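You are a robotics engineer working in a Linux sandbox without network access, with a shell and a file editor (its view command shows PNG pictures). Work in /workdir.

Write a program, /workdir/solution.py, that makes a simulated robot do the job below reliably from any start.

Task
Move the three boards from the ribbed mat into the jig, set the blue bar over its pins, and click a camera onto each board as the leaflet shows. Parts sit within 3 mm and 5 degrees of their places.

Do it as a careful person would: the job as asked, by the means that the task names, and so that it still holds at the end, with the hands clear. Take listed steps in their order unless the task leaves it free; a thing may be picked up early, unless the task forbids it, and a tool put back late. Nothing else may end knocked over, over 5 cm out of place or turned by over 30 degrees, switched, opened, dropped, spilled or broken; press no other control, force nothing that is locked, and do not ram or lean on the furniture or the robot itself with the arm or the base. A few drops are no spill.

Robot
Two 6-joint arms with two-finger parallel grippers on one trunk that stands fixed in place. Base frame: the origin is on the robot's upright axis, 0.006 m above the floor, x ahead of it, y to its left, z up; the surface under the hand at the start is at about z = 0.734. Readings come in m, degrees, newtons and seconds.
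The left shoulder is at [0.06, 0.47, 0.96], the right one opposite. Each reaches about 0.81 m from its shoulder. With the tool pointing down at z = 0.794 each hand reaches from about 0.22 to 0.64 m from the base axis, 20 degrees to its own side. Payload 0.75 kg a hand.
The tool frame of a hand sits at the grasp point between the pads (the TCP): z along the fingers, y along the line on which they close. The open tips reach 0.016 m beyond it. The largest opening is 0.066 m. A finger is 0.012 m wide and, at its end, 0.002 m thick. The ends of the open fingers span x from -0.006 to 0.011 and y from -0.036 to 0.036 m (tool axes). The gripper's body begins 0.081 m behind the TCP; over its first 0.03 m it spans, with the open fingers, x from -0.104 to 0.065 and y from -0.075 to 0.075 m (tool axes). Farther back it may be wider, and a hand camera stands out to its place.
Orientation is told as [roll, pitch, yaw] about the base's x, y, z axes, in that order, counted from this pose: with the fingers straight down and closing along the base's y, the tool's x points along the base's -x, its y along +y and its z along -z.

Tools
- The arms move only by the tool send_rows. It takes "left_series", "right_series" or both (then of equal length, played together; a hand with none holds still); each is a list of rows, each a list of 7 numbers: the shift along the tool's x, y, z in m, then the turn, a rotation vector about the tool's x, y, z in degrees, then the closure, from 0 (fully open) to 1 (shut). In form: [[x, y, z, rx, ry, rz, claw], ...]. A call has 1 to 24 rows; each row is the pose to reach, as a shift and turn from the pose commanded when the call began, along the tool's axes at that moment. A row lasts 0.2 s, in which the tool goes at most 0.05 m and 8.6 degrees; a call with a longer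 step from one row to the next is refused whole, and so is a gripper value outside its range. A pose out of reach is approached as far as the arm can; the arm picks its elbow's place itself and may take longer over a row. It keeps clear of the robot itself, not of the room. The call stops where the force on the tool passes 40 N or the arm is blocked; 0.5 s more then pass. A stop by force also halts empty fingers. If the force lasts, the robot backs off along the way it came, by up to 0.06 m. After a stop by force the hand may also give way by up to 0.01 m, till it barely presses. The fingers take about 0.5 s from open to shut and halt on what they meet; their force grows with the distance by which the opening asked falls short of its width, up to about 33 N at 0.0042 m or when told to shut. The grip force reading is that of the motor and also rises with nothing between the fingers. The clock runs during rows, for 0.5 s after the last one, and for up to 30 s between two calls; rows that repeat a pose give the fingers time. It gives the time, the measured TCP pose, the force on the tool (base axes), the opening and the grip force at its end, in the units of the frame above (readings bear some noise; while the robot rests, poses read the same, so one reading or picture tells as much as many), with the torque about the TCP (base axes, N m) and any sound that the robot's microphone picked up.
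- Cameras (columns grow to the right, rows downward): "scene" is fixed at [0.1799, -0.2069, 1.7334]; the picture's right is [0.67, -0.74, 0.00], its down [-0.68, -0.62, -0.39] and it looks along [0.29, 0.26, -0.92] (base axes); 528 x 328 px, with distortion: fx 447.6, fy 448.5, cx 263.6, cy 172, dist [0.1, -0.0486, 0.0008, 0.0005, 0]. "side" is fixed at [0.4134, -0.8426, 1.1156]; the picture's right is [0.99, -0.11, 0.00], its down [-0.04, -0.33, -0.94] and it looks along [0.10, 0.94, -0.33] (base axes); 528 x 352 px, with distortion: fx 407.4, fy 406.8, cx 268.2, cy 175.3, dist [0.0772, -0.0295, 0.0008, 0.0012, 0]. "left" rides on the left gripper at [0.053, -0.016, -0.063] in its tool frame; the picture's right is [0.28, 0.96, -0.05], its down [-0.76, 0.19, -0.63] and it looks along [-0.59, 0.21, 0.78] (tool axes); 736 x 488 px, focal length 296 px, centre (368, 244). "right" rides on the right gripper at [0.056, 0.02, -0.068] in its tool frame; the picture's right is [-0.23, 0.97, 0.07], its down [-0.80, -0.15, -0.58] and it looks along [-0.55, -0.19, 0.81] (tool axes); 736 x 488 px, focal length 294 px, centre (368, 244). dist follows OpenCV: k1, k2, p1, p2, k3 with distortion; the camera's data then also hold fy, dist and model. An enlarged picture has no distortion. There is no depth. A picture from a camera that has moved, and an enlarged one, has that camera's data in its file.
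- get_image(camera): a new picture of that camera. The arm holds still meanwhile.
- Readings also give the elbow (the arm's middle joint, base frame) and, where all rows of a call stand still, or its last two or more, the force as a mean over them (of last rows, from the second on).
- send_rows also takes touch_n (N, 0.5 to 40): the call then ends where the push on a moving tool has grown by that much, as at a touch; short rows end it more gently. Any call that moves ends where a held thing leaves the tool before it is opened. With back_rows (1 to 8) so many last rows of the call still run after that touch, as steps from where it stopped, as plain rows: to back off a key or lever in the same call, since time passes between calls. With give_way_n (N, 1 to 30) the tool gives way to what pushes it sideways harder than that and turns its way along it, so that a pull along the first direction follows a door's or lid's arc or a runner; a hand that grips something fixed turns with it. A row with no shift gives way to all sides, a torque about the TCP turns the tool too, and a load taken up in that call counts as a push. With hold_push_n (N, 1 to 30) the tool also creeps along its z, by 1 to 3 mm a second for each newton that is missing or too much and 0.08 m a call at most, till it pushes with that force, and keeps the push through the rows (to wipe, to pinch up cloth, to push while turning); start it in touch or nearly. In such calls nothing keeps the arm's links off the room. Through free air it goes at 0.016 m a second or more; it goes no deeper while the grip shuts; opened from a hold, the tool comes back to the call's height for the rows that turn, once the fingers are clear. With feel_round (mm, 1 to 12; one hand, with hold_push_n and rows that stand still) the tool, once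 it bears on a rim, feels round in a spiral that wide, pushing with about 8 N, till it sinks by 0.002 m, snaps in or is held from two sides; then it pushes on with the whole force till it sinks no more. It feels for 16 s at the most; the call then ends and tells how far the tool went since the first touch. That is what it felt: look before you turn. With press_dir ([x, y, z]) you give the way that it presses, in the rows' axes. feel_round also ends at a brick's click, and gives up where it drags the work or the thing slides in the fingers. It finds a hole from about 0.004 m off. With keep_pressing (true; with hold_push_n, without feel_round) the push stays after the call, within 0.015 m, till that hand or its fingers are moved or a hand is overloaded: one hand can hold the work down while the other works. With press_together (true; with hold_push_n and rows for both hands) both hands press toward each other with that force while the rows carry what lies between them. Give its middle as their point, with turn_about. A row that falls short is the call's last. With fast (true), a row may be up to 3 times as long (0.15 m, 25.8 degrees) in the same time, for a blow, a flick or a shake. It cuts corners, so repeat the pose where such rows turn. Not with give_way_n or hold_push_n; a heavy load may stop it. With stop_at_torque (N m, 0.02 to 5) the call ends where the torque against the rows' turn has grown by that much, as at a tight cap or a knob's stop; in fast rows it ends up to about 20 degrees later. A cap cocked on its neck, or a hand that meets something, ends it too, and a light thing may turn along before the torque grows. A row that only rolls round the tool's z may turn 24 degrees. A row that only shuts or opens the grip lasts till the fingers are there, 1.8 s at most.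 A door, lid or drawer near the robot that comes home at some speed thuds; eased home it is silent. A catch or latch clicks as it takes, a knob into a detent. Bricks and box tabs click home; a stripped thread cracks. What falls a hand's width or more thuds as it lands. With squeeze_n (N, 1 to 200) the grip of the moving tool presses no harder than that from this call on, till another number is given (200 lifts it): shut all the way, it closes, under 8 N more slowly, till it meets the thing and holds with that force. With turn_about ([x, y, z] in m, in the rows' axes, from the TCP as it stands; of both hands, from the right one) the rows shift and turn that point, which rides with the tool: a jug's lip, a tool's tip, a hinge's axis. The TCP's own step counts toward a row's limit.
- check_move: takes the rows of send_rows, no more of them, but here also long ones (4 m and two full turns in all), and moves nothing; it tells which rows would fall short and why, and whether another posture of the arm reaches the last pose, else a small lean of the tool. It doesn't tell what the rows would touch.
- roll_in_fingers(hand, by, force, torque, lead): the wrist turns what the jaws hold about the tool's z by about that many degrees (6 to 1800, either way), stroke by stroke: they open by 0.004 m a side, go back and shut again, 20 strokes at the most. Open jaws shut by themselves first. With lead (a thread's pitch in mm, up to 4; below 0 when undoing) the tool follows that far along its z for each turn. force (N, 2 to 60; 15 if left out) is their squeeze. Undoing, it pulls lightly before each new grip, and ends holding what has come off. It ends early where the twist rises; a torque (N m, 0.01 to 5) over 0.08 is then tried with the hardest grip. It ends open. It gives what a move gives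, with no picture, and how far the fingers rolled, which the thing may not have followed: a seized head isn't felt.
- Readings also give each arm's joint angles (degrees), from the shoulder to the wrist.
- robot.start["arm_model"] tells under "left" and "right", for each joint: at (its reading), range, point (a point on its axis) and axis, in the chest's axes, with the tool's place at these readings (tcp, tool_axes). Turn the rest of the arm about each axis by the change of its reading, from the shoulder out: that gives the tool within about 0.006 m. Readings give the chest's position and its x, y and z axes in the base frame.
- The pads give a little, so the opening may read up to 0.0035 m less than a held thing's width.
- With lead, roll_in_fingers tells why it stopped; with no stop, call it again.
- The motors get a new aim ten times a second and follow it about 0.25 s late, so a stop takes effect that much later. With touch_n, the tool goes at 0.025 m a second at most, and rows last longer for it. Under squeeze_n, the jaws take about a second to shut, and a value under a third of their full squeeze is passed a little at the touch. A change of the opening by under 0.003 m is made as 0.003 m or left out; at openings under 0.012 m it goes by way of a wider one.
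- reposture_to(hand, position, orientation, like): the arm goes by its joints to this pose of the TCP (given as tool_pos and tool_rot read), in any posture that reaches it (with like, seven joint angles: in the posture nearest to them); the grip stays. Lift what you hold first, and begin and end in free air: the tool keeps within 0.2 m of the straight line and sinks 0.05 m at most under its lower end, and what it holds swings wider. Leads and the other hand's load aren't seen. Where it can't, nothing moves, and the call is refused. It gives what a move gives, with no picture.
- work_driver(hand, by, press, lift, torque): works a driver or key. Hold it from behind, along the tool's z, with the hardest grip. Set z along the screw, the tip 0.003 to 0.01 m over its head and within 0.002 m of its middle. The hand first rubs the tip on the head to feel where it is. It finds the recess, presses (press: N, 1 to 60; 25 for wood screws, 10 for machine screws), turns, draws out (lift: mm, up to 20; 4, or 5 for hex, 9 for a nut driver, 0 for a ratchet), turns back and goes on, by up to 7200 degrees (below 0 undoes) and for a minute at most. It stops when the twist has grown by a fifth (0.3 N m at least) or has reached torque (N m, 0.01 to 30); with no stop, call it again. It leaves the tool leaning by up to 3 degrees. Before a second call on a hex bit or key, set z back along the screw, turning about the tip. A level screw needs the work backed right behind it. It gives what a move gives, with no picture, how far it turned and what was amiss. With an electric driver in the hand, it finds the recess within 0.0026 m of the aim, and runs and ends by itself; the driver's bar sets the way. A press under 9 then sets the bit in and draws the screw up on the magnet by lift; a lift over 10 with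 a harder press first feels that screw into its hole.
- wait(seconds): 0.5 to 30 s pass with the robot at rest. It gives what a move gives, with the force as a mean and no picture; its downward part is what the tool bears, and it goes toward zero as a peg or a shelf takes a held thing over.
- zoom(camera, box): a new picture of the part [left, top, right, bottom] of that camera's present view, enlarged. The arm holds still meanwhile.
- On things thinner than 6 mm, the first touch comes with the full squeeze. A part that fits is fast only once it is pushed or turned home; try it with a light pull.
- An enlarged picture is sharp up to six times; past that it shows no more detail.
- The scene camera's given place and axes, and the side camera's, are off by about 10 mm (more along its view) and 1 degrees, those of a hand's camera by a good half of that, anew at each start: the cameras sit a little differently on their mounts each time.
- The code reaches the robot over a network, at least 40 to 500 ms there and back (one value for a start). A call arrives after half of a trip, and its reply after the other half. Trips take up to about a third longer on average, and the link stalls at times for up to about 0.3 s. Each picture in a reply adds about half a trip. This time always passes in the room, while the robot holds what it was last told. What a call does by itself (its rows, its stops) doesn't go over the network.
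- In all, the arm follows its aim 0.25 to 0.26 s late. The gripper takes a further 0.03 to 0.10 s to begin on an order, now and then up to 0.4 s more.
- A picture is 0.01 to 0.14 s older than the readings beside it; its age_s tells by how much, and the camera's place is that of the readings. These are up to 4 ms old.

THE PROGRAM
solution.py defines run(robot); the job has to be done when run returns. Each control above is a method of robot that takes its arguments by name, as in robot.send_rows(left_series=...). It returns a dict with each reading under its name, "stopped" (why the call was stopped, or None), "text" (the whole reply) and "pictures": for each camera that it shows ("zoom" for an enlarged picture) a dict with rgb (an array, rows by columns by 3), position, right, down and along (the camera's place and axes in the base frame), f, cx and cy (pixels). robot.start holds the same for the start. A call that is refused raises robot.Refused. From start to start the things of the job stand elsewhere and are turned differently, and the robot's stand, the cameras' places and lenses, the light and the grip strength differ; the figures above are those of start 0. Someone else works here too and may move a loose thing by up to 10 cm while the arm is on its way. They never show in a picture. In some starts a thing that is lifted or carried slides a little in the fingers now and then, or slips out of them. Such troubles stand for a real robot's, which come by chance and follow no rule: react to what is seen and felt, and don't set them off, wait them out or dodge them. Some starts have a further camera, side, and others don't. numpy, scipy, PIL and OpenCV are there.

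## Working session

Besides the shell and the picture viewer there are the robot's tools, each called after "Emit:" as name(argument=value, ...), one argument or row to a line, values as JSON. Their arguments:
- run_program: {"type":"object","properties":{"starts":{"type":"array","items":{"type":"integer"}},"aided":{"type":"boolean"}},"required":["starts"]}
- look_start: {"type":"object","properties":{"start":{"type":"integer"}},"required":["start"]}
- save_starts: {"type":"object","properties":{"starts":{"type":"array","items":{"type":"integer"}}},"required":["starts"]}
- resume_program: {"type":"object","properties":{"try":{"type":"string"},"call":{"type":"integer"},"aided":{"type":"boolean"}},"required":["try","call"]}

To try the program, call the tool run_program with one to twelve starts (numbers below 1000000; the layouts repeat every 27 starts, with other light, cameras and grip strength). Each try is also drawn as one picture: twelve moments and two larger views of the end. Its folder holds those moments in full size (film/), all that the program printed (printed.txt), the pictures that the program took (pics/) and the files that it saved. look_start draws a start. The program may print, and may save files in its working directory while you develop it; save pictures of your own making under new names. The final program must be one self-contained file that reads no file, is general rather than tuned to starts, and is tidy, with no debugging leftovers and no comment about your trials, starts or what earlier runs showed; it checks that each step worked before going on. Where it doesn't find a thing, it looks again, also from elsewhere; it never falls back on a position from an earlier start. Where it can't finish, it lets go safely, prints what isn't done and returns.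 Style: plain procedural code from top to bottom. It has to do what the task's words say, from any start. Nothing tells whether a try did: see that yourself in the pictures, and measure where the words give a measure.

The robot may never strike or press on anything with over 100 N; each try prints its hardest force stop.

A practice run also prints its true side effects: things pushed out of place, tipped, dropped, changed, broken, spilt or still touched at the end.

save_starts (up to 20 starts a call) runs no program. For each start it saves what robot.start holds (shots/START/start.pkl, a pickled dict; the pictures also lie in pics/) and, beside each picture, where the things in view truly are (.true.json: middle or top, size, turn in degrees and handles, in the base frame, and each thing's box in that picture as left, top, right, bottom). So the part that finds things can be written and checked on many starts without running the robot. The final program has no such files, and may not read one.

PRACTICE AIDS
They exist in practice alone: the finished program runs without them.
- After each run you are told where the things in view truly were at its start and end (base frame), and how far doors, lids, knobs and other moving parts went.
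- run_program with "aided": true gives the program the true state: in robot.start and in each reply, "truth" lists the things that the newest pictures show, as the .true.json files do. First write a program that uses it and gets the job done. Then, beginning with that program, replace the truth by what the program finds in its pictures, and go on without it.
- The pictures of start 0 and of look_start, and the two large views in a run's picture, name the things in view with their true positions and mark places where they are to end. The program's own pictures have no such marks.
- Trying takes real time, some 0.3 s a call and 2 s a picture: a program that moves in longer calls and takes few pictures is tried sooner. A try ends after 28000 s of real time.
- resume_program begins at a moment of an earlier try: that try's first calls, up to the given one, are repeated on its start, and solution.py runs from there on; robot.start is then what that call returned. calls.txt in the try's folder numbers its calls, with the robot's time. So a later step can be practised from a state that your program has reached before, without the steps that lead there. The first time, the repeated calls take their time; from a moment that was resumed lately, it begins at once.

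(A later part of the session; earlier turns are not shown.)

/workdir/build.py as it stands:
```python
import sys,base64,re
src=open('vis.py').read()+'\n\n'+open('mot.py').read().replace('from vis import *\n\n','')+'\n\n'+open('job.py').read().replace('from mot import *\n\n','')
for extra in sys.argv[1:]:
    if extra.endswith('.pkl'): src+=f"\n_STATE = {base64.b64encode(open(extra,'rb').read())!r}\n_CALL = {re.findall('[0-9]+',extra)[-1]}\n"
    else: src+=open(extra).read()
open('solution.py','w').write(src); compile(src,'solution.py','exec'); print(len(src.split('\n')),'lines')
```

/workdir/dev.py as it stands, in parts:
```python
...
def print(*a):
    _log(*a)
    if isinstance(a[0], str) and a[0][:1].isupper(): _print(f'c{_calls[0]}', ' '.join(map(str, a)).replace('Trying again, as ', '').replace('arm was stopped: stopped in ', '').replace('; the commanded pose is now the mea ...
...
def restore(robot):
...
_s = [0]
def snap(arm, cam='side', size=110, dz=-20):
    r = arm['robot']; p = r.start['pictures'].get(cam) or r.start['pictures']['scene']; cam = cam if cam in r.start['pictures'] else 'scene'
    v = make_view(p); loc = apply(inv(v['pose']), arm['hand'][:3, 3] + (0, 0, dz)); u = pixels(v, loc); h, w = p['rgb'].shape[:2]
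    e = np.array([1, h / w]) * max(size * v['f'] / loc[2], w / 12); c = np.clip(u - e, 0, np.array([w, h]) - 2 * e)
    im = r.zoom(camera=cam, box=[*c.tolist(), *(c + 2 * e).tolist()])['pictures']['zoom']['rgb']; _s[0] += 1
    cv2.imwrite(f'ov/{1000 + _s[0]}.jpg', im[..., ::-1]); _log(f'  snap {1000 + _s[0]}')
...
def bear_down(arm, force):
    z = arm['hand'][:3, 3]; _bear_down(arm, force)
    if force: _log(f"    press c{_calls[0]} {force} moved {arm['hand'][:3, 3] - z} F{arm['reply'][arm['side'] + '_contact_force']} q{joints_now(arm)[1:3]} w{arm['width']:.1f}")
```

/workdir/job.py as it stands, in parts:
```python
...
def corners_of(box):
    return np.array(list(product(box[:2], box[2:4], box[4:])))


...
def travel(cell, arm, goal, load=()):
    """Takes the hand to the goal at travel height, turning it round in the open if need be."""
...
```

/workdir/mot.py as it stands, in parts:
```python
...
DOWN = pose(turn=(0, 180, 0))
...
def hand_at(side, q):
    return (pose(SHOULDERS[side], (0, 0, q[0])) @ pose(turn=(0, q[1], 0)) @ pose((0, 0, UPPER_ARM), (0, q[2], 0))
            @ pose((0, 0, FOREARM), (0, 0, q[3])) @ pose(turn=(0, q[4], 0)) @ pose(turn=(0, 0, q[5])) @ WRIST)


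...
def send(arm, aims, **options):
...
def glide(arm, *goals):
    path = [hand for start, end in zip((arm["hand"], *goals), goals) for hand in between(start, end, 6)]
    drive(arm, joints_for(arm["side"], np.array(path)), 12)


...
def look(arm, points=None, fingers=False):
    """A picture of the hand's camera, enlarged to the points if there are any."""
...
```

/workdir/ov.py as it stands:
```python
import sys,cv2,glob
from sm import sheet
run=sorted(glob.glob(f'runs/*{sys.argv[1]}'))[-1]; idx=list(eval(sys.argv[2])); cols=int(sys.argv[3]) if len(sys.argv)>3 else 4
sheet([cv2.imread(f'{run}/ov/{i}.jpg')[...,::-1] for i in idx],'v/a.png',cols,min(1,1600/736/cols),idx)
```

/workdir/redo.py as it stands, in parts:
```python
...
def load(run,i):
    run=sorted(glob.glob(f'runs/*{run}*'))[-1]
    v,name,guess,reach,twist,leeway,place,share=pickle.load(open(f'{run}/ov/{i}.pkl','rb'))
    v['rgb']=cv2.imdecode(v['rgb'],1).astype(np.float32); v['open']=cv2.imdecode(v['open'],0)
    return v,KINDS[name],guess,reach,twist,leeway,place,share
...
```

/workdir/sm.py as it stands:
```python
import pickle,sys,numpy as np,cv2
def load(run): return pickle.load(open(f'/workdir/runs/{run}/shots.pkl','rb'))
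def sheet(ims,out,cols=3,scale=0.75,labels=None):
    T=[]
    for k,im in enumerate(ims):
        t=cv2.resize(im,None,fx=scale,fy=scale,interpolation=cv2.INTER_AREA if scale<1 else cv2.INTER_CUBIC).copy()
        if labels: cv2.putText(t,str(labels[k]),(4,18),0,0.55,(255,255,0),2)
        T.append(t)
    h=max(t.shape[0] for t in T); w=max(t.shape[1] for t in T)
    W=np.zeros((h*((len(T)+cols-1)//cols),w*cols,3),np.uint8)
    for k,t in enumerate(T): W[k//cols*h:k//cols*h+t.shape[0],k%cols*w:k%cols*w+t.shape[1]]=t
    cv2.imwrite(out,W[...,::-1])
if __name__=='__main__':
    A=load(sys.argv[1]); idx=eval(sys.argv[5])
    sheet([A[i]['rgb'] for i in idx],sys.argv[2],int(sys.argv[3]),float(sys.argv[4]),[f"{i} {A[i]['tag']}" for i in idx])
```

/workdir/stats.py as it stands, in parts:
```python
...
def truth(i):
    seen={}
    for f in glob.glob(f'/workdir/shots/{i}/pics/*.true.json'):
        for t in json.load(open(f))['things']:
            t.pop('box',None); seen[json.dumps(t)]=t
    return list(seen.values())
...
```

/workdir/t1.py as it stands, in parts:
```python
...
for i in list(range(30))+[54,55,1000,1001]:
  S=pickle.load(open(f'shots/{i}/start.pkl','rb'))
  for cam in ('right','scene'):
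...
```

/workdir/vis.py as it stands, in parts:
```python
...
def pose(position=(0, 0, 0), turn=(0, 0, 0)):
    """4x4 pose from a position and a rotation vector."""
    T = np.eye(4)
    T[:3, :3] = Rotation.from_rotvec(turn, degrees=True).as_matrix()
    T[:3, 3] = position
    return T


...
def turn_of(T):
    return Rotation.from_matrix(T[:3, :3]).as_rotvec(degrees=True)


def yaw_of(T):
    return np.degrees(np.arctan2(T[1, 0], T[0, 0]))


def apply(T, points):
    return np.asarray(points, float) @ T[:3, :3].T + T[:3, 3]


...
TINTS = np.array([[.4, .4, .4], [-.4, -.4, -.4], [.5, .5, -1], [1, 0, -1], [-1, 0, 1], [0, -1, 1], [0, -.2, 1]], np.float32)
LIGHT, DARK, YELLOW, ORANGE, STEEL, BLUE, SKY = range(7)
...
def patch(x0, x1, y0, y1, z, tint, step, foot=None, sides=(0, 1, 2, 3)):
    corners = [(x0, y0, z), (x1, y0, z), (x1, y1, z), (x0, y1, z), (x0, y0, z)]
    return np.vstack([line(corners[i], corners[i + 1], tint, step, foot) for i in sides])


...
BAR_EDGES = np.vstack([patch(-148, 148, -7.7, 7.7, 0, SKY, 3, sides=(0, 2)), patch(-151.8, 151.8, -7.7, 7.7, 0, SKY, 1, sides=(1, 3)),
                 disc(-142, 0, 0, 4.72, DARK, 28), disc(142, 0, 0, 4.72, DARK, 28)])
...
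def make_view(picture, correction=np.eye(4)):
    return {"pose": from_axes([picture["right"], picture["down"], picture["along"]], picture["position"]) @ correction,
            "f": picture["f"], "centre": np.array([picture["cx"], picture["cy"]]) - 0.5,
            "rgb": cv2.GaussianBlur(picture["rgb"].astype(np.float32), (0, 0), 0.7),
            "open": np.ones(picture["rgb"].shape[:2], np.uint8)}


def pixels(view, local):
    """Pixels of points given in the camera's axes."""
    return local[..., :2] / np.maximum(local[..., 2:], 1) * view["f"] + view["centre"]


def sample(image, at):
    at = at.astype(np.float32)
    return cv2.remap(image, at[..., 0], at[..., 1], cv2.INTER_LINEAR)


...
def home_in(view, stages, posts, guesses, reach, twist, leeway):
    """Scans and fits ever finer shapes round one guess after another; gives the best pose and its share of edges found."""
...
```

View /workdir/v/a.png

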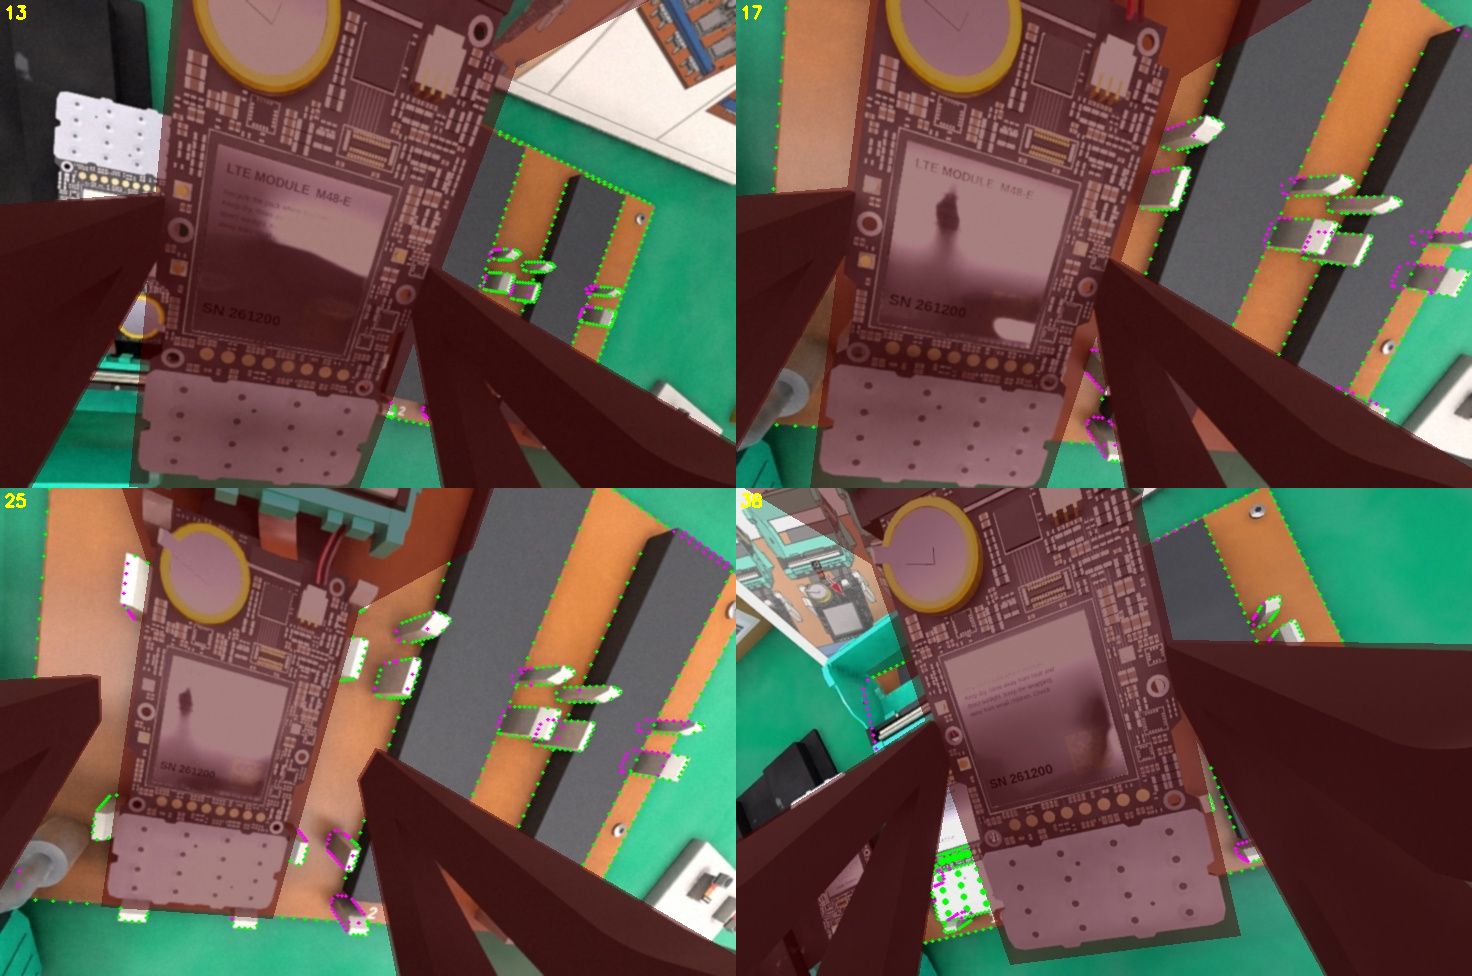

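```bash
cd /workdir && python - <<'E'
import pickle,numpy as np
from job import *
np.set_printoptions(suppress=True,precision=2)
M=pickle.load(open('keep/032_start3/moves.pkl','rb'))
for i,m in enumerate(M):
    h0,h1,w=hand_at(m['side'],m['q0']),hand_at(m['side'],m['q1']),hand_at(m['side'],m['want'][-1])
    if abs((h1-w)[2,3]-9.4)<.3: print(i,m['side'],(h1-w)[:3,3],m['aim1'].tolist(),m['trim'].tolist(), h1[:3,3], m['q1'], m['q0'])
S=pickle.load(open('keep/032_start3/state267.pkl','rb'))
for t in S['things']: print(t['kind'],t['place'][:3,3],yaw_of(t['place']))
E
```

```text
129 right [0.91 1.79 9.43] [[-0.006709579018673838, 0.9998948638169828, 0.012854682485754916, 516.8291784201936], [0.9640078878270293, 0.003050911665882728, 0.26585613430063404, -98.18532634573334], [0.265788964700685, 0.014175798052468946, -0.9639270060502059, 791.2237348593114], [0.0, 0.0, 0.0, 1.0]] [0.03469328721057556, -0.13674812209530282, -0.17913749325682393, 0.20286702561325226, 0.07798895885684097, 0.026172920394688222] [ 513.08 -100.65  789.39] [ 34.48  61.8   49.18  14.19  61.08 117.78] [ 34.5   61.68  49.08  14.17  61.3  117.76]
board [561.39  53.4  762.92] -2.372763997079245
board [556.53 -32.84 761.31] 1.0663169570467386
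board [ 556.55 -123.85  761.98] 1.3591239068596086
bar [508.93 -34.95 843.97] 91.27692054205426
jig [589.66 -30.86 750.74] 0.6135848967317041
module rest [ 505.79 -287.    739.3 ] -105.07856054342984
```

```bash
cd /workdir && cat > x.py <<'E'

def shot(arm, point, size):
    v = look(arm, np.array(point) + corners_of((-size, size) * 3), fingers=True); _s[0] += 1
    cv2.imwrite(f'ov/{1000 + _s[0]}.jpg', np.clip(v['rgb'], 0, 255).astype(np.uint8)[..., ::-1])
def _run(robot):
    cell = restore(robot); R, L = cell['arms']['right'], cell['arms']['left']; jig = cell['jig']
    R['aim'] = np.array([[-0.006709579018673838, 0.9998948638169828, 0.012854682485754916, 516.8291784201936], [0.9640078878270293, 0.003050911665882728, 0.26585613430063404, -98.18532634573334], [0.265788964700685, 0.014175798052468946, -0.9639270060502059, 791.2237348593114], [0.0, 0.0, 0.0, 1.0]])
    far, near = apply(jig['place'], [(-77.8, 142, 40), (-77.8, -142, 40)])
    for yaw, at in ((0, far + (-70, 10, 12)), (-60, far + (-40, 75, 15))):
        travel(cell, L, pose(at + (0, 0, 50), (0, 0, yaw)) @ pose(turn=(0, -45, 0)) @ DOWN)
        glide(L, pose(at, (0, 0, yaw)) @ pose(turn=(0, -50, 0)) @ DOWN)
        shot(L, far, 25); shot(L, near, 25)
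    snap(R, size=60)
    bear_down(R, 5)
    base = R['aim']
    for r, tw in ((2, .7), (4, 1.5)):
        z = R['hand'][:3, 3].copy()
        aims = [pose(base[:3, 3] + (r * np.cos(a), r * np.sin(a), 0), (0, 0, tw * np.sin(a * 1.5))) @ pose(turn=turn_of(base)) for a in np.arange(16) * np.pi / 4]
        send(R, aims + [base] * 2); print('Rattle', R['hand'][:3, 3] - z, R['reply']['right_contact_force'])
        shot(L, far, 25)
        if (R['hand'][:3, 3] - z)[2] < -2: break
E
python build.py dev.py keep/032_start3/state267.pkl x.py
```

```text
1133 lines
```

Emit:
resume_program(
  try="032_start3",
  call=265,
)

```text
start 3: the program ran to its end; ended at 524 s after 10 calls; force stops 0; side effects: cam bar is still touched; cam bar does not stay where it was left; picture: runs/033_start3/film.png
truly, at the start (base frame, m): terminal board middle [0.49, 0.364, 0.757], turned -77.0 degrees; terminal board middle [0.506, 0.283, 0.757], turned 112.0 degrees; terminal board middle [0.564, 0.165, 0.757], turned 97.0 degrees; hold-down bar middle [0.355, -0.035, 0.746], turned 102.0 degrees; scanner camera module middle [0.481, -0.274, 0.755], turned -106.0 degrees; scanner camera module middle [0.466, -0.319, 0.755], turned -111.0 degrees; scanner camera module middle [0.533, -0.287, 0.755], turned -105.0 degrees; scanner camera module middle [0.514, -0.333, 0.755], turned 66.0 degrees; third receipt printer middle [0.469, 0.154, 0.762], turned to -12.9 degrees (shut 0.0, open 40.0); second receipt printer middle [0.417, 0.247, 0.762], turned to -12.9 degrees (shut 0.0, open 40.0); ribbed foam mat middle [0.551, 0.277, 0.745], turned -74.0 degrees; first receipt printer middle [0.582, 0.385, 0.769], turned to -0.0 degrees (shut 0.0, open 40.0);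 module rest middle [0.499, -0.303, 0.745], turned -108.0 degrees
truly, at the end (base frame, m): terminal board middle [0.563, 0.058, 0.761], turned -91.0 degrees; terminal board middle [0.561, -0.035, 0.761], turned -91.0 degrees; terminal board middle [0.56, -0.126, 0.761], turned -91.0 degrees; hold-down bar middle [0.514, -0.033, 0.788], turned 89.0 degrees; scanner camera module middle [0.481, -0.274, 0.755], turned -106.0 degrees; scanner camera module middle [0.466, -0.319, 0.755], turned -111.0 degrees; scanner camera module middle [0.533, -0.287, 0.755], turned -105.0 degrees; scanner camera module middle [0.514, -0.333, 0.755], turned 66.0 degrees; third receipt printer middle [0.654, -0.126, 0.773], turned to -0.0 degrees (shut 0.0, open 40.0); second receipt printer middle [0.655, -0.042, 0.773], turned to -0.0 degrees (shut 0.0, open 40.0); ribbed foam mat middle [0.551, 0.278, 0.745], turned -74.0 degrees; module rest middle [0.499, -0.303, 0.745], turned -108.0 degrees; first receipt printer middle [0.657, 0.06, 0.773], turned to 0.0 degrees (shut 0.0, open 40.0); camera leaflet middle [0.823, -0.061, 0.87], turned -87.0 degrees; carton of card readers middle [0.844, 0.259, 0.82], turned -80.0 degrees; carton of shield cans middle [0.843, 0.263, 0.765], turned -75.0 degrees
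truly, parts that move: third receipt printer turns from 0 (shut) to 40 (open) degrees: -12.9 at the start, -85 to 1.4 on the way, -0 at the end; second receipt printer turns from 0 (shut) to 40 (open) degrees: -12.9 at the start, -85 to -0 on the way, -0 at the end; first receipt printer turns from 0 (shut) to 40 (open) degrees: -0 at the start, -85 to 0.2 on the way, 0 at the end
^^^^^^^^^^^^
  File "solution.py", line 1092, in snap
    r = arm['robot']; p = r.start['pictures'].get(cam) or r.start['pictures']['scene']; cam = cam if cam in r.start['pictures'] else 'scene'
                                                          ~~~~~~~~~~~~~~~~~~~^^^^^^^^^
KeyError: 'scene'

real 12 cpu 1
```

```bash
cd /workdir && python ov.py 033_start3 "range(1001,1005)" 2; sed -i 's/    snap(R, size=60)//' x.py; python build.py dev.py keep/032_start3/state267.pkl x.py
```

```text
1133 lines
```

View /workdir/v/a.png

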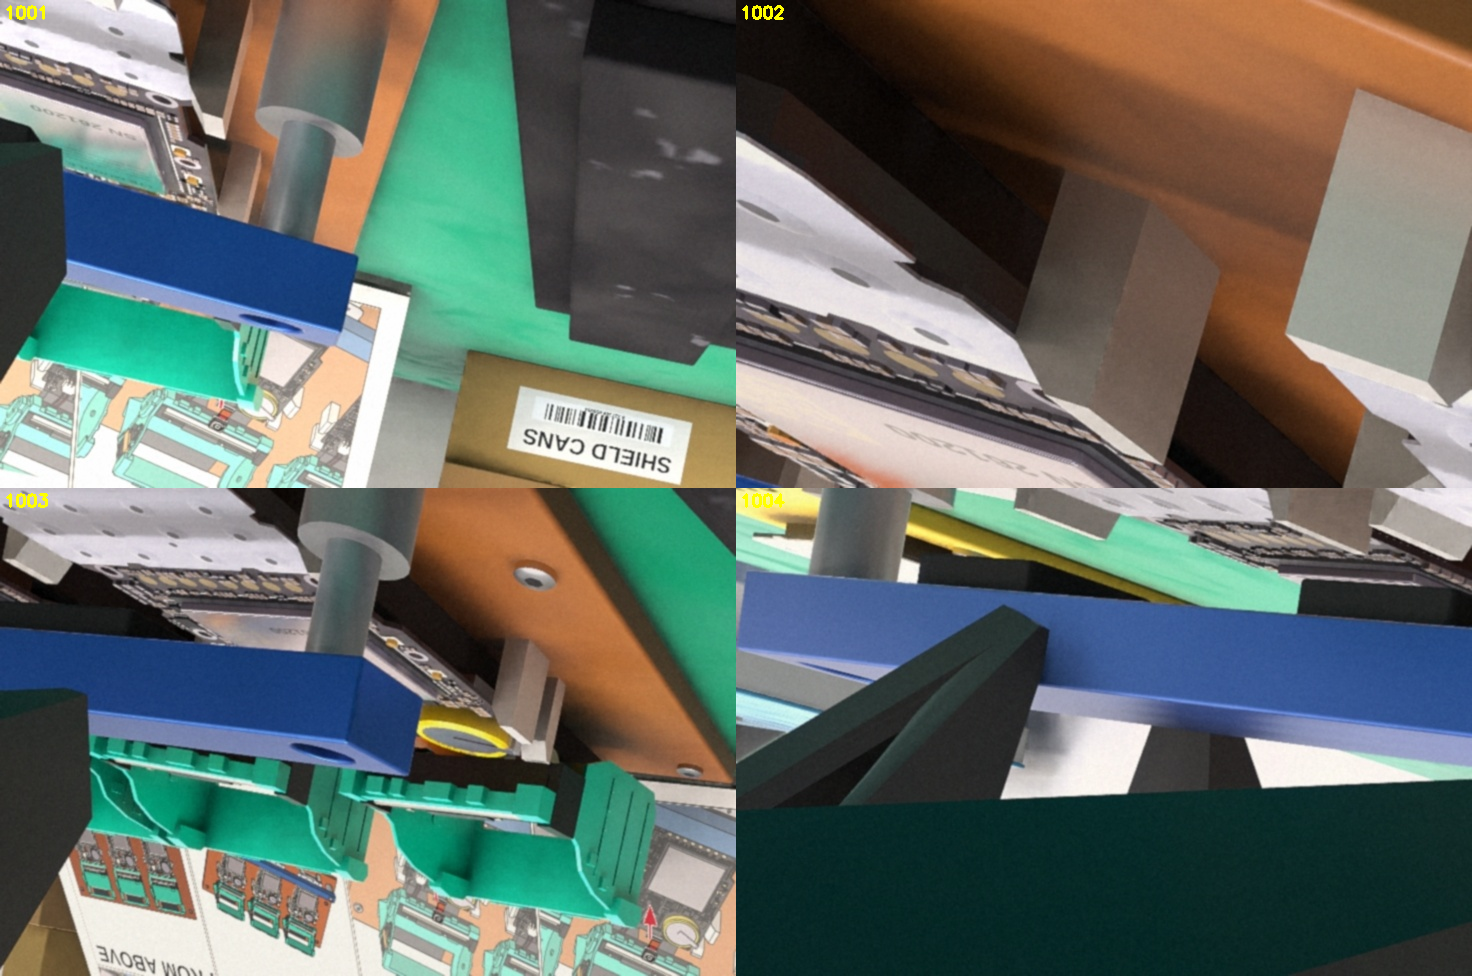

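Emit:
resume_program(
  try="032_start3",
  call=265,
)

```text
start 3: the program ran to its end; ended at 535 s after 15 calls; force stops 0; side effects: cam bar is still touched; picture: runs/034_start3/film.png
truly, at the start (base frame, m): terminal board middle [0.49, 0.364, 0.757], turned -77.0 degrees; terminal board middle [0.506, 0.283, 0.757], turned 112.0 degrees; terminal board middle [0.564, 0.165, 0.757], turned 97.0 degrees; hold-down bar middle [0.355, -0.035, 0.746], turned 102.0 degrees; scanner camera module middle [0.481, -0.274, 0.755], turned -106.0 degrees; scanner camera module middle [0.466, -0.319, 0.755], turned -111.0 degrees; scanner camera module middle [0.533, -0.287, 0.755], turned -105.0 degrees; scanner camera module middle [0.514, -0.333, 0.755], turned 66.0 degrees; third receipt printer middle [0.469, 0.154, 0.762], turned to -12.9 degrees (shut 0.0, open 40.0); second receipt printer middle [0.417, 0.247, 0.762], turned to -12.9 degrees (shut 0.0, open 40.0); ribbed foam mat middle [0.551, 0.277, 0.745], turned -74.0 degrees; first receipt printer middle [0.582, 0.385, 0.769], turned to -0.0 degrees (shut 0.0, open 40.0); module rest middle [0.499, -0.303, 0.745], turned -108.0 degrees
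truly, at the end (base frame, m): terminal board middle [0.563, 0.058, 0.761], turned -91.0 degrees; terminal board middle [0.561, -0.035, 0.761], turned -91.0 degrees; terminal board middle [0.56, -0.126, 0.761], turned -91.0 degrees; hold-down bar middle [0.513, -0.034, 0.773], turned 89.0 degrees; scanner camera module middle [0.481, -0.274, 0.755], turned -106.0 degrees; scanner camera module middle [0.466, -0.319, 0.755], turned -111.0 degrees; scanner camera module middle [0.533, -0.287, 0.755], turned -105.0 degrees; scanner camera module middle [0.514, -0.333, 0.755], turned 66.0 degrees; third receipt printer middle [0.654, -0.126, 0.773], turned to -0.0 degrees (shut 0.0, open 40.0); second receipt printer middle [0.655, -0.042, 0.773], turned to -0.0 degrees (shut 0.0, open 40.0); ribbed foam mat middle [0.551, 0.278, 0.745], turned -74.0 degrees; module rest middle [0.499, -0.303, 0.745], turned -108.0 degrees; first receipt printer middle [0.657, 0.06, 0.773], turned to 0.0 degrees (shut 0.0, open 40.0); camera leaflet middle [0.823, -0.061, 0.87], turned -87.0 degrees; carton of card readers middle [0.844, 0.259, 0.82], turned -80.0 degrees; carton of shield cans middle [0.843, 0.263, 0.765], turned -75.0 degrees
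truly, parts that move: third receipt printer turns from 0 (shut) to 40 (open) degrees: -12.9 at the start, -12.9 to -0 on the way, -0 at the end; second receipt printer turns from 0 (shut) to 40 (open) degrees: -12.9 at the start, -12.9 to -0 on the way, -0 at the end; first receipt printer turns from 0 (shut) to 40 (open) degrees: -0 at the start, -0 to -0 on the way, 0 at the end
c279 Rattle [-0.2 -0.2 -1.7] [2.1, 4.6, -3.7]
c281 Rattle [ 0.  -0.3 -1.2] [4.3, 3.6, -4.5]
real 21 cpu 1
```

```bash
cd /workdir && cat runs/032_start24/log.txt | cut -c1-130 | grep -v 'check_hold\|pick r' | sed 's/spare//; s/ w[0-9.]*$//' | head -90
```

```text
  #1 c11 board discover<survey r7.5 q0.89 d[-2.4  0.6 -3.3] [ 3.2 -1.5 -0.4]
  #2 c12 board discover<survey r7.5 q0.87 d[-2.8 -1.1 -5.3] [ 3.1 -0.9  0.2]
  #3 c13 board discover<survey r7.5 q0.12 d[-0.6 -0.  -1.5] [ 0.4  1.5 -0.2]
  #4 c14 board discover<survey r7.5 q0.68 d[ 0.6 -0.9 -1.6] [-1.5  1.9  1.4]
  #5 c15 bar discover<survey r10 q0.82 d[ 6.2 -0.2  4.1] [ 0.  -4.3 -0.2]
  #6 c19 jig discover<survey r15 q0.84 d[ 0.  -0.1 -0.7] [  -0.1    0.  -180. ]
  #7 c22 module rest discover<survey r10 q1.00 d[-1.1  2.2 -4.5] [0.5 0.5 0. ]
== state 22 board cpu 6
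plan board [560.  227.  756.5] cost 21.4 left lean -15 normal ('spot', [290.0, 300.0, 745.0], -90)
plan board [520.7 334.9 747.3] cost 20.7 left lean 15 flip ('spot', [310.0, 250.0, 745.0], 90)
plan board [544.6 129.8 762.1] cost 20.1 left lean 35 flip 
    nudge c31 [ 1.9  1.4 -3.1] miss [ 0.5 -0.7 -0.6]  [40.5] F[-1.0, 1.4, 1.6]
    nudge c33 [-0.5  0.7 -5.6] miss [ 0.3 -0.5  0.4]  [39.4] F[-1.0, 2.0, 0.6]
== state 37 set_in cpu 8
  #14 c40 jig set_in<set_in r32 q0.83 d[-16.2  -7.7  -3.4] [-4.1  4.4  2.5]
  #16 c43 jig set_in<set_in r6 q0.58 d[4.8 5.1 1.4] [-0.1 -0.1  0.4]
  #18 c46 jig set_in<set_in r6 q0.65 d[ 1.7 -1.4  3.6] [-0.3 -0.6  0.3]
    nudge c47 [  2.6  -2.1 -11.5] miss [-0.6  3.5 -3.4]  [11.8] F[-3.9, 4.4, 1.2]
    nudge c49 [ 0.6 -3.5  3.4] miss [-0.3  1.5 -3.2]  [11.7] F[0.9, -1.6, -2.8]
    nudge c50 [ 0.3 -1.5  3.2] miss [ 2.  -1.5  2.5]  [12.] F[5.6, -5.8, -2.6]
    nudge c52 [-2.   1.5 -2.5] miss [ 0.3 -1.   0.7]  [12.1] F[-0.4, 0.0, -0.2]
  #20 c54 jig set_in<set_in r2 q0.65 d[ 0.6  0.9 -0.4] [0.  0.  0.1]
descent board [-0.9 -2.7 11.8] [-7.4 -1.3 -0.4]
    nudge c55 [ 0.1  1.9 -7.1] miss [ 0.4 -0.3  2.3]  [11.1] F[-0.5, 0.7, 0.2]
    nudge c56 [-0.4  0.3 -2.3] miss [-0.3  0.3  0.1]  [10.9] F[-2.2, 2.7, 0.5]
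  #22 c58 jig set_in<set_in r2 q0.69 d[0.2 0.8 0.1] [-0.  0.  0.]
descent board [-0.6 -0.8  4.9] [-6.9 -1.4 -0.3]
    nudge c59 [ 0.3  0.5 -5.6] miss [ 0.7 -0.5  5.2]  [10.5] F[-3.0, 3.6, 3.9]
    press c60 8 moved [-0.1  0.4 -0.9] F[4.3, -3.2, 6.8] q[75.9 34.1]
  #24 c62 jig press_home<set_in r3 q0.67 d[-0.2 -0.2 -0.3] [-0.   0.1 -0.1]
pressed board [ 0.3 -0.2  3.9] [-6.3 -1.8 -0.6]
    nudge c64 [-1.3  0.3  6.2] miss [-0.7  0.9 -2.1]  [11.2] F[1.8, -2.0, -3.8]
    nudge c65 [ 0.7 -0.9  2.1] miss [ 1.3 -0.8  2.4]  [11.5] F[4.1, -3.8, -3.4]
    nudge c67 [-1.3  0.8 -2.4] miss [-0.4  0.3 -0.1]  [11.5] F[-2.7, 1.7, 0.4]
  #26 c69 jig set_in<set_in r2 q0.68 d[ 0.1 -0.6  0.1] [ 0.  -0.1  0. ]
descent board [-0.8  0.1 10.7] [-6.1 -1.3 -0.2]
    nudge c70 [ 0.5 -0.9 -5.8] miss [ 0.6 -1.1  1.2]  [10.1] F[0.4, 0.2, 0.2]
    nudge c71 [-0.6  1.1 -1.2] miss [-0.1 -1.3  0.3]  [10.1] F[0.9, -1.8, 0.0]
    nudge c72 [ 0.1  1.3 -0.3] miss [-0.1 -1.3  0.3]  [10.1] F[1.0, -0.3, -0.1]
    nudge c73 [ 0.1  1.3 -0.3] miss [-0.1 -1.3  0.3]  [10.1] F[1.0, -1.2, -0.1]
    nudge c74 [ 0.1  1.3 -0.3] miss [-0.1 -1.3  0.3]  [10.1] F[0.6, 0.2, 0.3]
    nudge c75 [ 0.1  1.3 -0.3] miss [-0.1 -1.3  0.3]  [10.1] F[0.7, -2.0, -0.3]
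    nudge c76 [ 0.1  1.3 -0.3] miss [-0.1 -1.3  0.3]  [10.1] F[0.8, -1.7, 1.0]
    nudge c77 [ 0.1  1.3 -0.3] miss [-0.1 -1.3  0.3]  [10.1] F[1.5, -0.3, -0.3]
    nudge c78 [ 0.1  1.3 -0.3] miss [-0.1 -1.3  0.3]  [10.1] F[1.3, -1.2, -0.3]
    nudge c79 [ 0.1  1.3 -0.3] miss [-0.1 -1.3  0.3]  [10.1] F[0.3, -1.1, -0.4]
    nudge c80 [ 0.1  1.3 -0.3] miss [-0.1 -1.3  0.3]  [10.1] F[0.9, -1.2, 0.3]
  #28 c82 jig set_in<set_in r2 q0.67 d[-0.   0.4  0.1] [ 0. -0. -0.]
descent board [-0.5 -2.   4.9] [-6.6 -1.2 -0.5]
    nudge c83 [ 0.1  1.7 -5.7] miss [ 0.4 -1.8  5.4]  [10.] F[-1.3, 2.3, 1.6]
    press c84 8 moved [ 1.1  0.2 -1.4] F[8.0, -7.8, 8.5] q[76.4 33.1]
  #30 c86 jig press_home<set_in r3 q0.67 d[ 0.2 -0.1 -0.6] [0.  0.1 0. ]
pressed board [ 0.8 -1.8  3.8] [-6.  -1.5 -1.1]
    nudge c88 [-1.8  2.5  3.4] miss [ 0.9 -0.7  3.2]  [10.6] F[1.9, -2.0, -3.2]
    nudge c90 [-0.9  0.7 -3.2] miss [-0.1 -0.6  0.4]  [10.1] F[-3.1, 3.3, 0.9]
  #32 c92 jig set_in<set_in r2 q0.65 d[-0.6 -0.6  0.4] [-0.  -0.1 -0.1]
descent board [-0.2 -0.9 10.8] [-5.8 -0.6 -0.2]
    nudge c93 [-0.3  0.1 -5.9] miss [-0.5  0.1 -1. ]  [8.6] F[-3.6, 4.4, 0.6]
  #34 c95 jig set_in<set_in r2 q0.66 d[0.3 0.7 0.2] [ 0.  -0.1  0.1]
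descent board [-0.8 -0.8  3.7] [-5.7 -0.3 -0.3]
    nudge c96 [ 0.5  0.6 -4.4] miss [ 0.5 -1.8  4.2]  [8.3] F[-3.4, 2.3, 2.4]
    press c97 8 moved [-0.1  0.1 -0.6] F[7.9, -8.5, 9.7] q[76.7 32.6]
  #36 c99 jig press_home<set_in r3 q0.66 d[ 0.2 -0.3 -0.6] [-0.1  0.1 -0.1]
pressed board [-0.3 -1.6  3.5] [-5.1 -0.6 -1.2]
    nudge c101 [0.1 0.  7.2] miss [ 0.2  0.7 -0.3]  [10.1] F[1.4, -1.1, -3.2]
  #38 c103 jig set_in<set_in r2 q0.66 d[-0.3  0.   0.4] [ 0.1 -0.1 -0. ]
descent board [ 0.1 -0.1 10.2] [-5.2 -0.4 -0.3]
    nudge c105 [-0.4 -0.7 -5.3] miss [ 0.8 -1.3  3. ]  [10.1] F[0.5, 0.2, -0.1]
    nudge c106 [-0.8  1.3 -3. ] miss [ 0.7 -1.7  2.6]  [9.8] F[0.4, -1.1, -0.4]
    nudge c107 [-0.7  1.7 -2.6] miss [ 0.7 -1.7  2.6]  [9.8] F[0.1, 0.2, 0.5]
    nudge c108 [-0.7  1.7 -2.6] miss [ 0.7 -1.7  2.6]  [9.8] F[0.2, 0.2, 0.3]
    nudge c109 [-0.7  1.7 -2.6] miss [ 0.7 -1.7  2.6]  [9.8] F[0.2, -0.3, 0.9]
    nudge c110 [-0.7  1.7 -2.6] miss [ 0.7 -1.7  2.6]  [9.8] F[0.5, 0.1, 0.3]
    nudge c111 [-0.7  1.7 -2.6] miss [ 0.7 -1.7  2.6]  [9.8] F[-0.7, -0.6, 0.3]
    nudge c112 [-0.7  1.7 -2.6] miss [ 0.7 -1.7  2.6]  [9.8] F[0.2, -0.2, -0.3]
    nudge c113 [-0.7  1.7 -2.6] miss [ 0.7 -1.7  2.6]  [9.8] F[0.4, -0.4, -0.4]
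    nudge c114 [-0.7  1.7 -2.6] miss [ 0.7 -1.7  2.5]  [9.8] F[-0.2, -0.4, 0.4]
    nudge c115 [-0.7  1.7 -2.5] miss [ 0.7 -1.7  2.5]  [9.8] F[0.3, -0.4, 0.6]
    nudge c116 [-0.7  1.7 -2.5] miss [ 0.7 -1.7  2.5]  [9.8] F[0.1, 0.0, 1.8]
    nudge c117 [-0.7  1.7 -2.5] miss [ 0.7 -1.7  2.5]  [9.8] F[-1.0, -0.3, 0.0]
    nudge c118 [-0.7  1.7 -2.5] miss [ 0.7 -1.7  2.5]  [9.8] F[0.5, -0.1, 0.1]
Trying again, as the hand did not get to its goal
plan board [522.1  18.  873.9] cost 18.3 left lean 36 flip 
== state 121 set_in cpu 13
  #40 c124 jig set_in<set_in r42 q0.84 d[-7.7 -5.6 -4.8] [ 0.4  0.5 -0.6]
  #42 c127 jig set_in<set_in r6 q0.57 d[5.5 6.2 1.5] [-0.1  0.   0.4]
  #44 c130 jig set_in<set_in r6 q0.68 d[ 1.4 -1.3  3.7] [-0.2 -0.5  0.3]
    nudge c131 [  3.   -1.6 -13. ] miss [1.8 1.5 0.8]  [12.5] F[0.1, 0.9, 1.2]
    nudge c132 [-1.8 -1.5 -0.8] miss [-1.   0.9 -4.4]  [12.2] F[-2.0, 2.9, 0.8]
    nudge c134 [ 1.  -0.9  4.4] miss [ 0.4 -0.6  0.7]  [13.2] F[5.3, -5.1, -2.8]
```

```bash
cd /workdir
python - <<'E'
import pickle,numpy as np,cv2,glob
from job import *
ims=[]
for i in list(range(30))+[54,55,1000,1001]:
    S=pickle.load(open(f'shots/{i}/start.pkl','rb'))
    im=S['pictures']['left']['rgb']; t=cv2.resize(im[:330,120:736],None,fx=.3,fy=.3,interpolation=cv2.INTER_AREA).copy(); cv2.putText(t,str(i),(2,14),0,.5,(255,255,0),1); ims.append(t)
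from sm import sheet
sheet(ims,'v/a.png',7,1)
E
```

```text
(no output)
```

View /workdir/v/a.png

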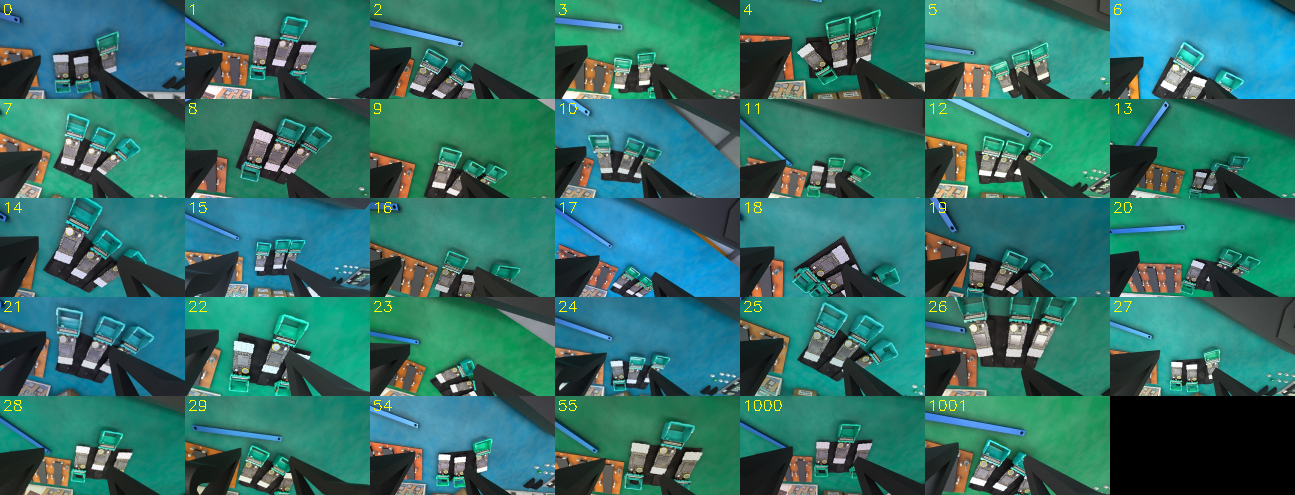

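```bash
cd /workdir && cat > t.py <<'E'
import pickle,glob,numpy as np,cv2
from job import *
import vis
from stats import truth
def ld(f):
    v,name,guess,reach,twist,leeway,place,share=pickle.load(open(f,'rb'))
    if name!='bar': return None
    v['rgb']=cv2.imdecode(v['rgb'],1).astype(np.float32); v['open']=cv2.imdecode(v['open'],0)
    return v,(place if share>.6 else guess[0])
long=patch(-148,148,-7.7,7.7,0,SKY,3,sides=(0,2))
def strips(v,place):
    tc=inv(v['pose'])@place; local=apply(tc,long[:,:3]); at=pixels(v,local); ok=sample(cv2.erode(v['open'],np.ones((9,9)),borderValue=0),at[None])[0]>0
    al=pixels(v,local+.1*long[:,3:6]@tc[:3,:3].T)-at; al/=norm(al,axis=1,keepdims=True); ac=np.c_[al[:,1],-al[:,0]]
    s=sum(sample(v['rgb'],at[:,None]+np.arange(-4,5)[:,None]*ac[:,None]+k*al[:,None]) for k in (-1,0,1))/3
    return (s[:,2:]-s[:,:-2])[ok]
D={}
for r in sorted(glob.glob('keep/*')):
    ids=[int(l.split()[0][1:]) for l in open(r+'/log.txt') if l.startswith('  #') and ' bar ' in l]
    for i in ids:
        x=ld(f'{r}/ov/{i}.pkl')
        if x: D[r[-7:],i]=strips(*x)
T0=vis.TINTS.copy()
for i in list(range(30))+[54,55,1000,1001]:
    S=pickle.load(open(f'shots/{i}/start.pkl','rb')); t=[t for t in truth(i) if 'hold-down' in t['name']][0]
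    g=pose(np.array(t['centre'])*1000+(0,0,8),(0,0,t['yaw']))
    for c in ('left','right'):
        v=make_view(S['pictures'][c]); res=[]
        for tint in ([0,-.2,1],[.6,-.6,.8]):
            vis.TINTS[SKY]=tint; res.append(home_in(v,[(BAR_EDGES,2),(BAR_EDGES,1.2)],(),[g],40,6,(30,30,10,.05,2,6)))
        p,q=max(res,key=lambda r:r[1])
        if q>.6: D[f's{i}',c]=strips(v,p)
D={k:d for k,d in D.items() if len(d)>30}
pickle.dump(D,open('v/bar_strips.pkl','wb')); print(len(D))
E
python t.py; cat > t1.py <<'E'
import pickle,numpy as np
D=pickle.load(open('v/bar_strips.pkl','rb'))
def ok(d,t):
    r=d@t; h=r[:,2:5]; return ((h>=r[:,1:4])&(h>r[:,3:6])&(h>7)).any(1)
out=[]
for a in np.arange(-.2,1.01,.2):
  for b in np.arange(-1,.3,.2):
    t=np.array([a,b,1]); s=np.array([ok(d,t).mean() for d in D.values()]); out.append((np.sort(s)[:12].mean(),s.mean(),t.round(1)))
for o in sorted(out,key=lambda o:-o[0])[:6]: print(o)
for t in ([0,-.2,1],[.6,-.6,1],[.6,-.8,1]):
    s={k:ok(d,np.array(t)).mean() for k,d in D.items()}; print(t,[(k,round(float(s[k]),2)) for k in sorted(s,key=s.get)[:8]])
E
python t1.py
```

```text
154
(np.float64(0.7703640184172306), np.float64(0.9559789748367663), array([ 0.2, -1. ,  1. ]))
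(np.float64(0.7587026806059747), np.float64(0.9720788021761313), array([ 0.4, -1. ,  1. ]))
(np.float64(0.7454464507460399), np.float64(0.9721791429601366), array([ 0.2, -0.8,  1. ]))
(np.float64(0.7330391232489823), np.float64(0.9689273583562131), array([ 0.6, -0.8,  1. ]))
(np.float64(0.7318725026482821), np.float64(0.9707992779756167), array([ 0.6, -1. ,  1. ]))
(np.float64(0.7286482324321081), np.float64(0.9652323218641069), array([ 1. , -0.6,  1. ]))
[0, -0.2, 1] [(('start15', 110), 0.0), (('start15', 115), 0.61), (('start15', 116), 0.61), (('start15', 117), 0.61), (('start15', 118), 0.61), (('start15', 121), 0.61), (('start15', 113), 0.63), (('start15', 119), 0.63)]
[0.6, -0.6, 1] [(('start15', 110), 0.07), (('start15', 113), 0.67), (('start15', 111), 0.69), (('s13', 'left'), 0.74), (('start13', 80), 0.75), (('start15', 115), 0.76), (('start13', 83), 0.81), (('_start3', 97), 0.82)]
[0.6, -0.8, 1] [(('start15', 110), 0.12), (('start15', 111), 0.7), (('start13', 80), 0.73), (('start13', 83), 0.74), (('s13', 'left'), 0.76), (('start15', 115), 0.76), (('start13', 81), 0.77), (('start15', 113), 0.81)]
```

```bash
cd /workdir && for r in 031_start10 032_start26 032_start13 032_start14; do echo $r; cat runs/$r/log.txt | cut -c1-110 | awk '/== state .* camera/{p=1} p' | grep -v '#\|nudge\|== state\|^plan' | sed 's/the commanded.*//'; done
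```

```text
031_start10
Trying again, as the camera is not in the fingers
descent camera [ 1.6 -0.3  4.4] [-0.1  0.   0. ]
    !! 443 ['heard: snap'] None
    press c443 9 moved [ 0.3 -0.6 -1.2] F[3.7, 2.4, 8.6] q[67.7 43.1] w7.1
check camera [ 0.1 -0.   0.1] [-0.1  0.2  0.1]
descent camera [-0.6 -2.5  2.6] [-0.3  0.4 -0.3]
    !! 486 ['heard: snap'] None
    press c486 9 moved [-0.5  0.1 -1. ] F[1.7, 0.0, 8.7] q[53.7 72.8] w7.1
check camera [ 0.1 -0.   0.3] [-0.2 -0.1  0. ]
descent camera [ 0.2 -0.   4.3] [-0.2  0.1  0.1]
    !! 529 ['heard: snap'] None
    press c529 9 moved [-0.8 -0.3 -0.9] F[2.1, 1.1, 8.9] q[47.  84.2] w7.1
check camera [ 0.  -0.   0.1] [-0.1  0.2 -0.1]
Done.
032_start26
    !! 312 ['heard: thud'] stopped in row 4 (right hand): the held thing left the tool; 
Trying again, as the right arm was stopped: stopped in row 4 (right hand): the held thing left the tool; the c
descent camera [-0.1  0.5  4.2] [-0.  -0.9 -0.2]
    !! 380 ['heard: snap'] None
    press c380 9 moved [-0.3  0.3 -1.1] F[3.5, -1.4, 12.2] q[74. 34.] w7.1
check camera [-0.   0.2 -0. ] [-0.1 -0.   0.1]
descent camera [ 0.1 -0.9  4.5] [4.2 0.2 0.1]
    press c417 9 moved [-0.2 -1.1 -0.9] F[-0.8, -0.7, 12.9] q[80.4 29.5] w7.1
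    !! 418 ['heard: snap'] None
    press c418 14 moved [-0.  -0.4  0.1] F[15.0, 13.9, 9.8] q[79.8 30.9] w7.1
check camera [0.1 0.2 0.1] [-0.2 -0.5  0.6]
descent camera [-0.7 -0.7  2.6] [ 0.5 -0.1 -0.1]
    !! 457 ['heard: snap'] None
    press c457 9 moved [-0.3 -0.5 -0.9] F[2.4, 1.3, 12.9] q[74.6 30.7] w7.1
check camera [ 0.2 -0.   0.7] [-0.4 -0.   0.2]
Done.
032_start13
descent camera [-0.3 -0.6  6.4] [ 0.8 -0.  -0.2]
    !! 336 ['heard: snap'] None
    press c336 9 moved [-0.7  1.2 -1.2] F[-0.3, 1.6, 10.0] q[74.  34.6] w7.2
check camera [0.1 0.3 0.2] [0.1 0.  0.4]
descent camera [0.6 0.3 6.1] [ 8.5 -0.4 -0.3]
    press c380 9 moved [-0.1 -0.5 -1.6] F[-1.0, -0.7, 11.7] q[80.  32.7] w7.2
    press c381 14 moved [-0.8 -0.4 -0. ] F[6.9, 7.2, 13.7] q[79.7 33.7] w7.2
    press c382 19 moved [-0.5 -0.3 -0. ] F[10.2, 11.6, 15.7] q[79.3 34.6] w7.3
    press c383 24 moved [-0.  0.  0.] F[10.4, 11.9, 16.2] q[79.2 34.7] w7.3
    !! 384 ['heard: snap'] None
    press c384 30 moved [-1.6 -0.2 -1.2] F[15.7, 14.8, 18.5] q[78.5 36.8] w7.3
check camera [0.1 0.7 0.2] [ 0.  -0.1  1.5]
descent camera [-0.   0.1  4.7] [ 0.1 -0.1  0. ]
    press c419 9 moved [-0.3 -0.5 -0.2] F[1.7, 0.9, 10.4] q[71.2 39.8] w7.2
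    !! 420 ['heard: snap'] None
    press c420 14 moved [-0.2  0.3 -1.3] F[3.3, 1.3, 14.1] q[71.4 39.5] w7.2
check camera [ 0.2 -0.6  3.9] [-0.  -2.  -0.4]
Trying again, as the camera is not on its seat
The camera was heard to snap in, so it stays; its seat could not be checked.
Done.
032_start14
descent camera [ 0.6 -0.8  6.6] [ 7.3 -0.4 -0. ]
    press c324 9 moved [-0.4 -0.4 -1.7] F[1.9, -0.8, 9.0] q[75.4 28.6] w7.0
    press c325 14 moved [-0.2 -0.5 -0.2] F[0.0, -0.7, 16.1] q[75.7 27.8] w7.0
    press c326 19 moved [-0.8 -0.5 -0.2] F[0.1, -0.7, 18.6] q[75.9 27.4] w7.4
    !! 327 ['heard: snap'] None
    press c327 24 moved [-0.2 -1.  -0.4] F[5.7, 3.0, 20.2] q[76.2 26.9] w7.0
check camera [-0.1  0.  -0.1] [ 0.3  0.3 -0.1]
descent camera [ 0.  -0.4  5.3] [-0.5 -0.2 -0.1]
    !! 369 ['heard: snap'] None
    press c369 9 moved [-2.5 -1.8 -3.3] F[-1.7, -1.2, 10.7] q[63.1 53.2] w7.0
check camera [-0.1  0.4 -0. ] [-0.   0.3  0.5]
    !! 393 [] stopped in row 10 (right hand): the held thing left the tool; 
Trying again, as the right arm was stopped: stopped in row 10 (right hand): the held thing left the tool; the 
descent camera [ 0.4 -0.7  3.4] [-1.8 -3.3  0.4]
    !! 459 ['heard: snap'] None
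    press c459 9 moved [-0.9 -0.9 -1.6] F[6.3, 1.3, 11.8] q[52.2 96.6] w7.0
check camera [-0.   0.5 -0.6] [-0.   0.5  2. ]
Done.
```

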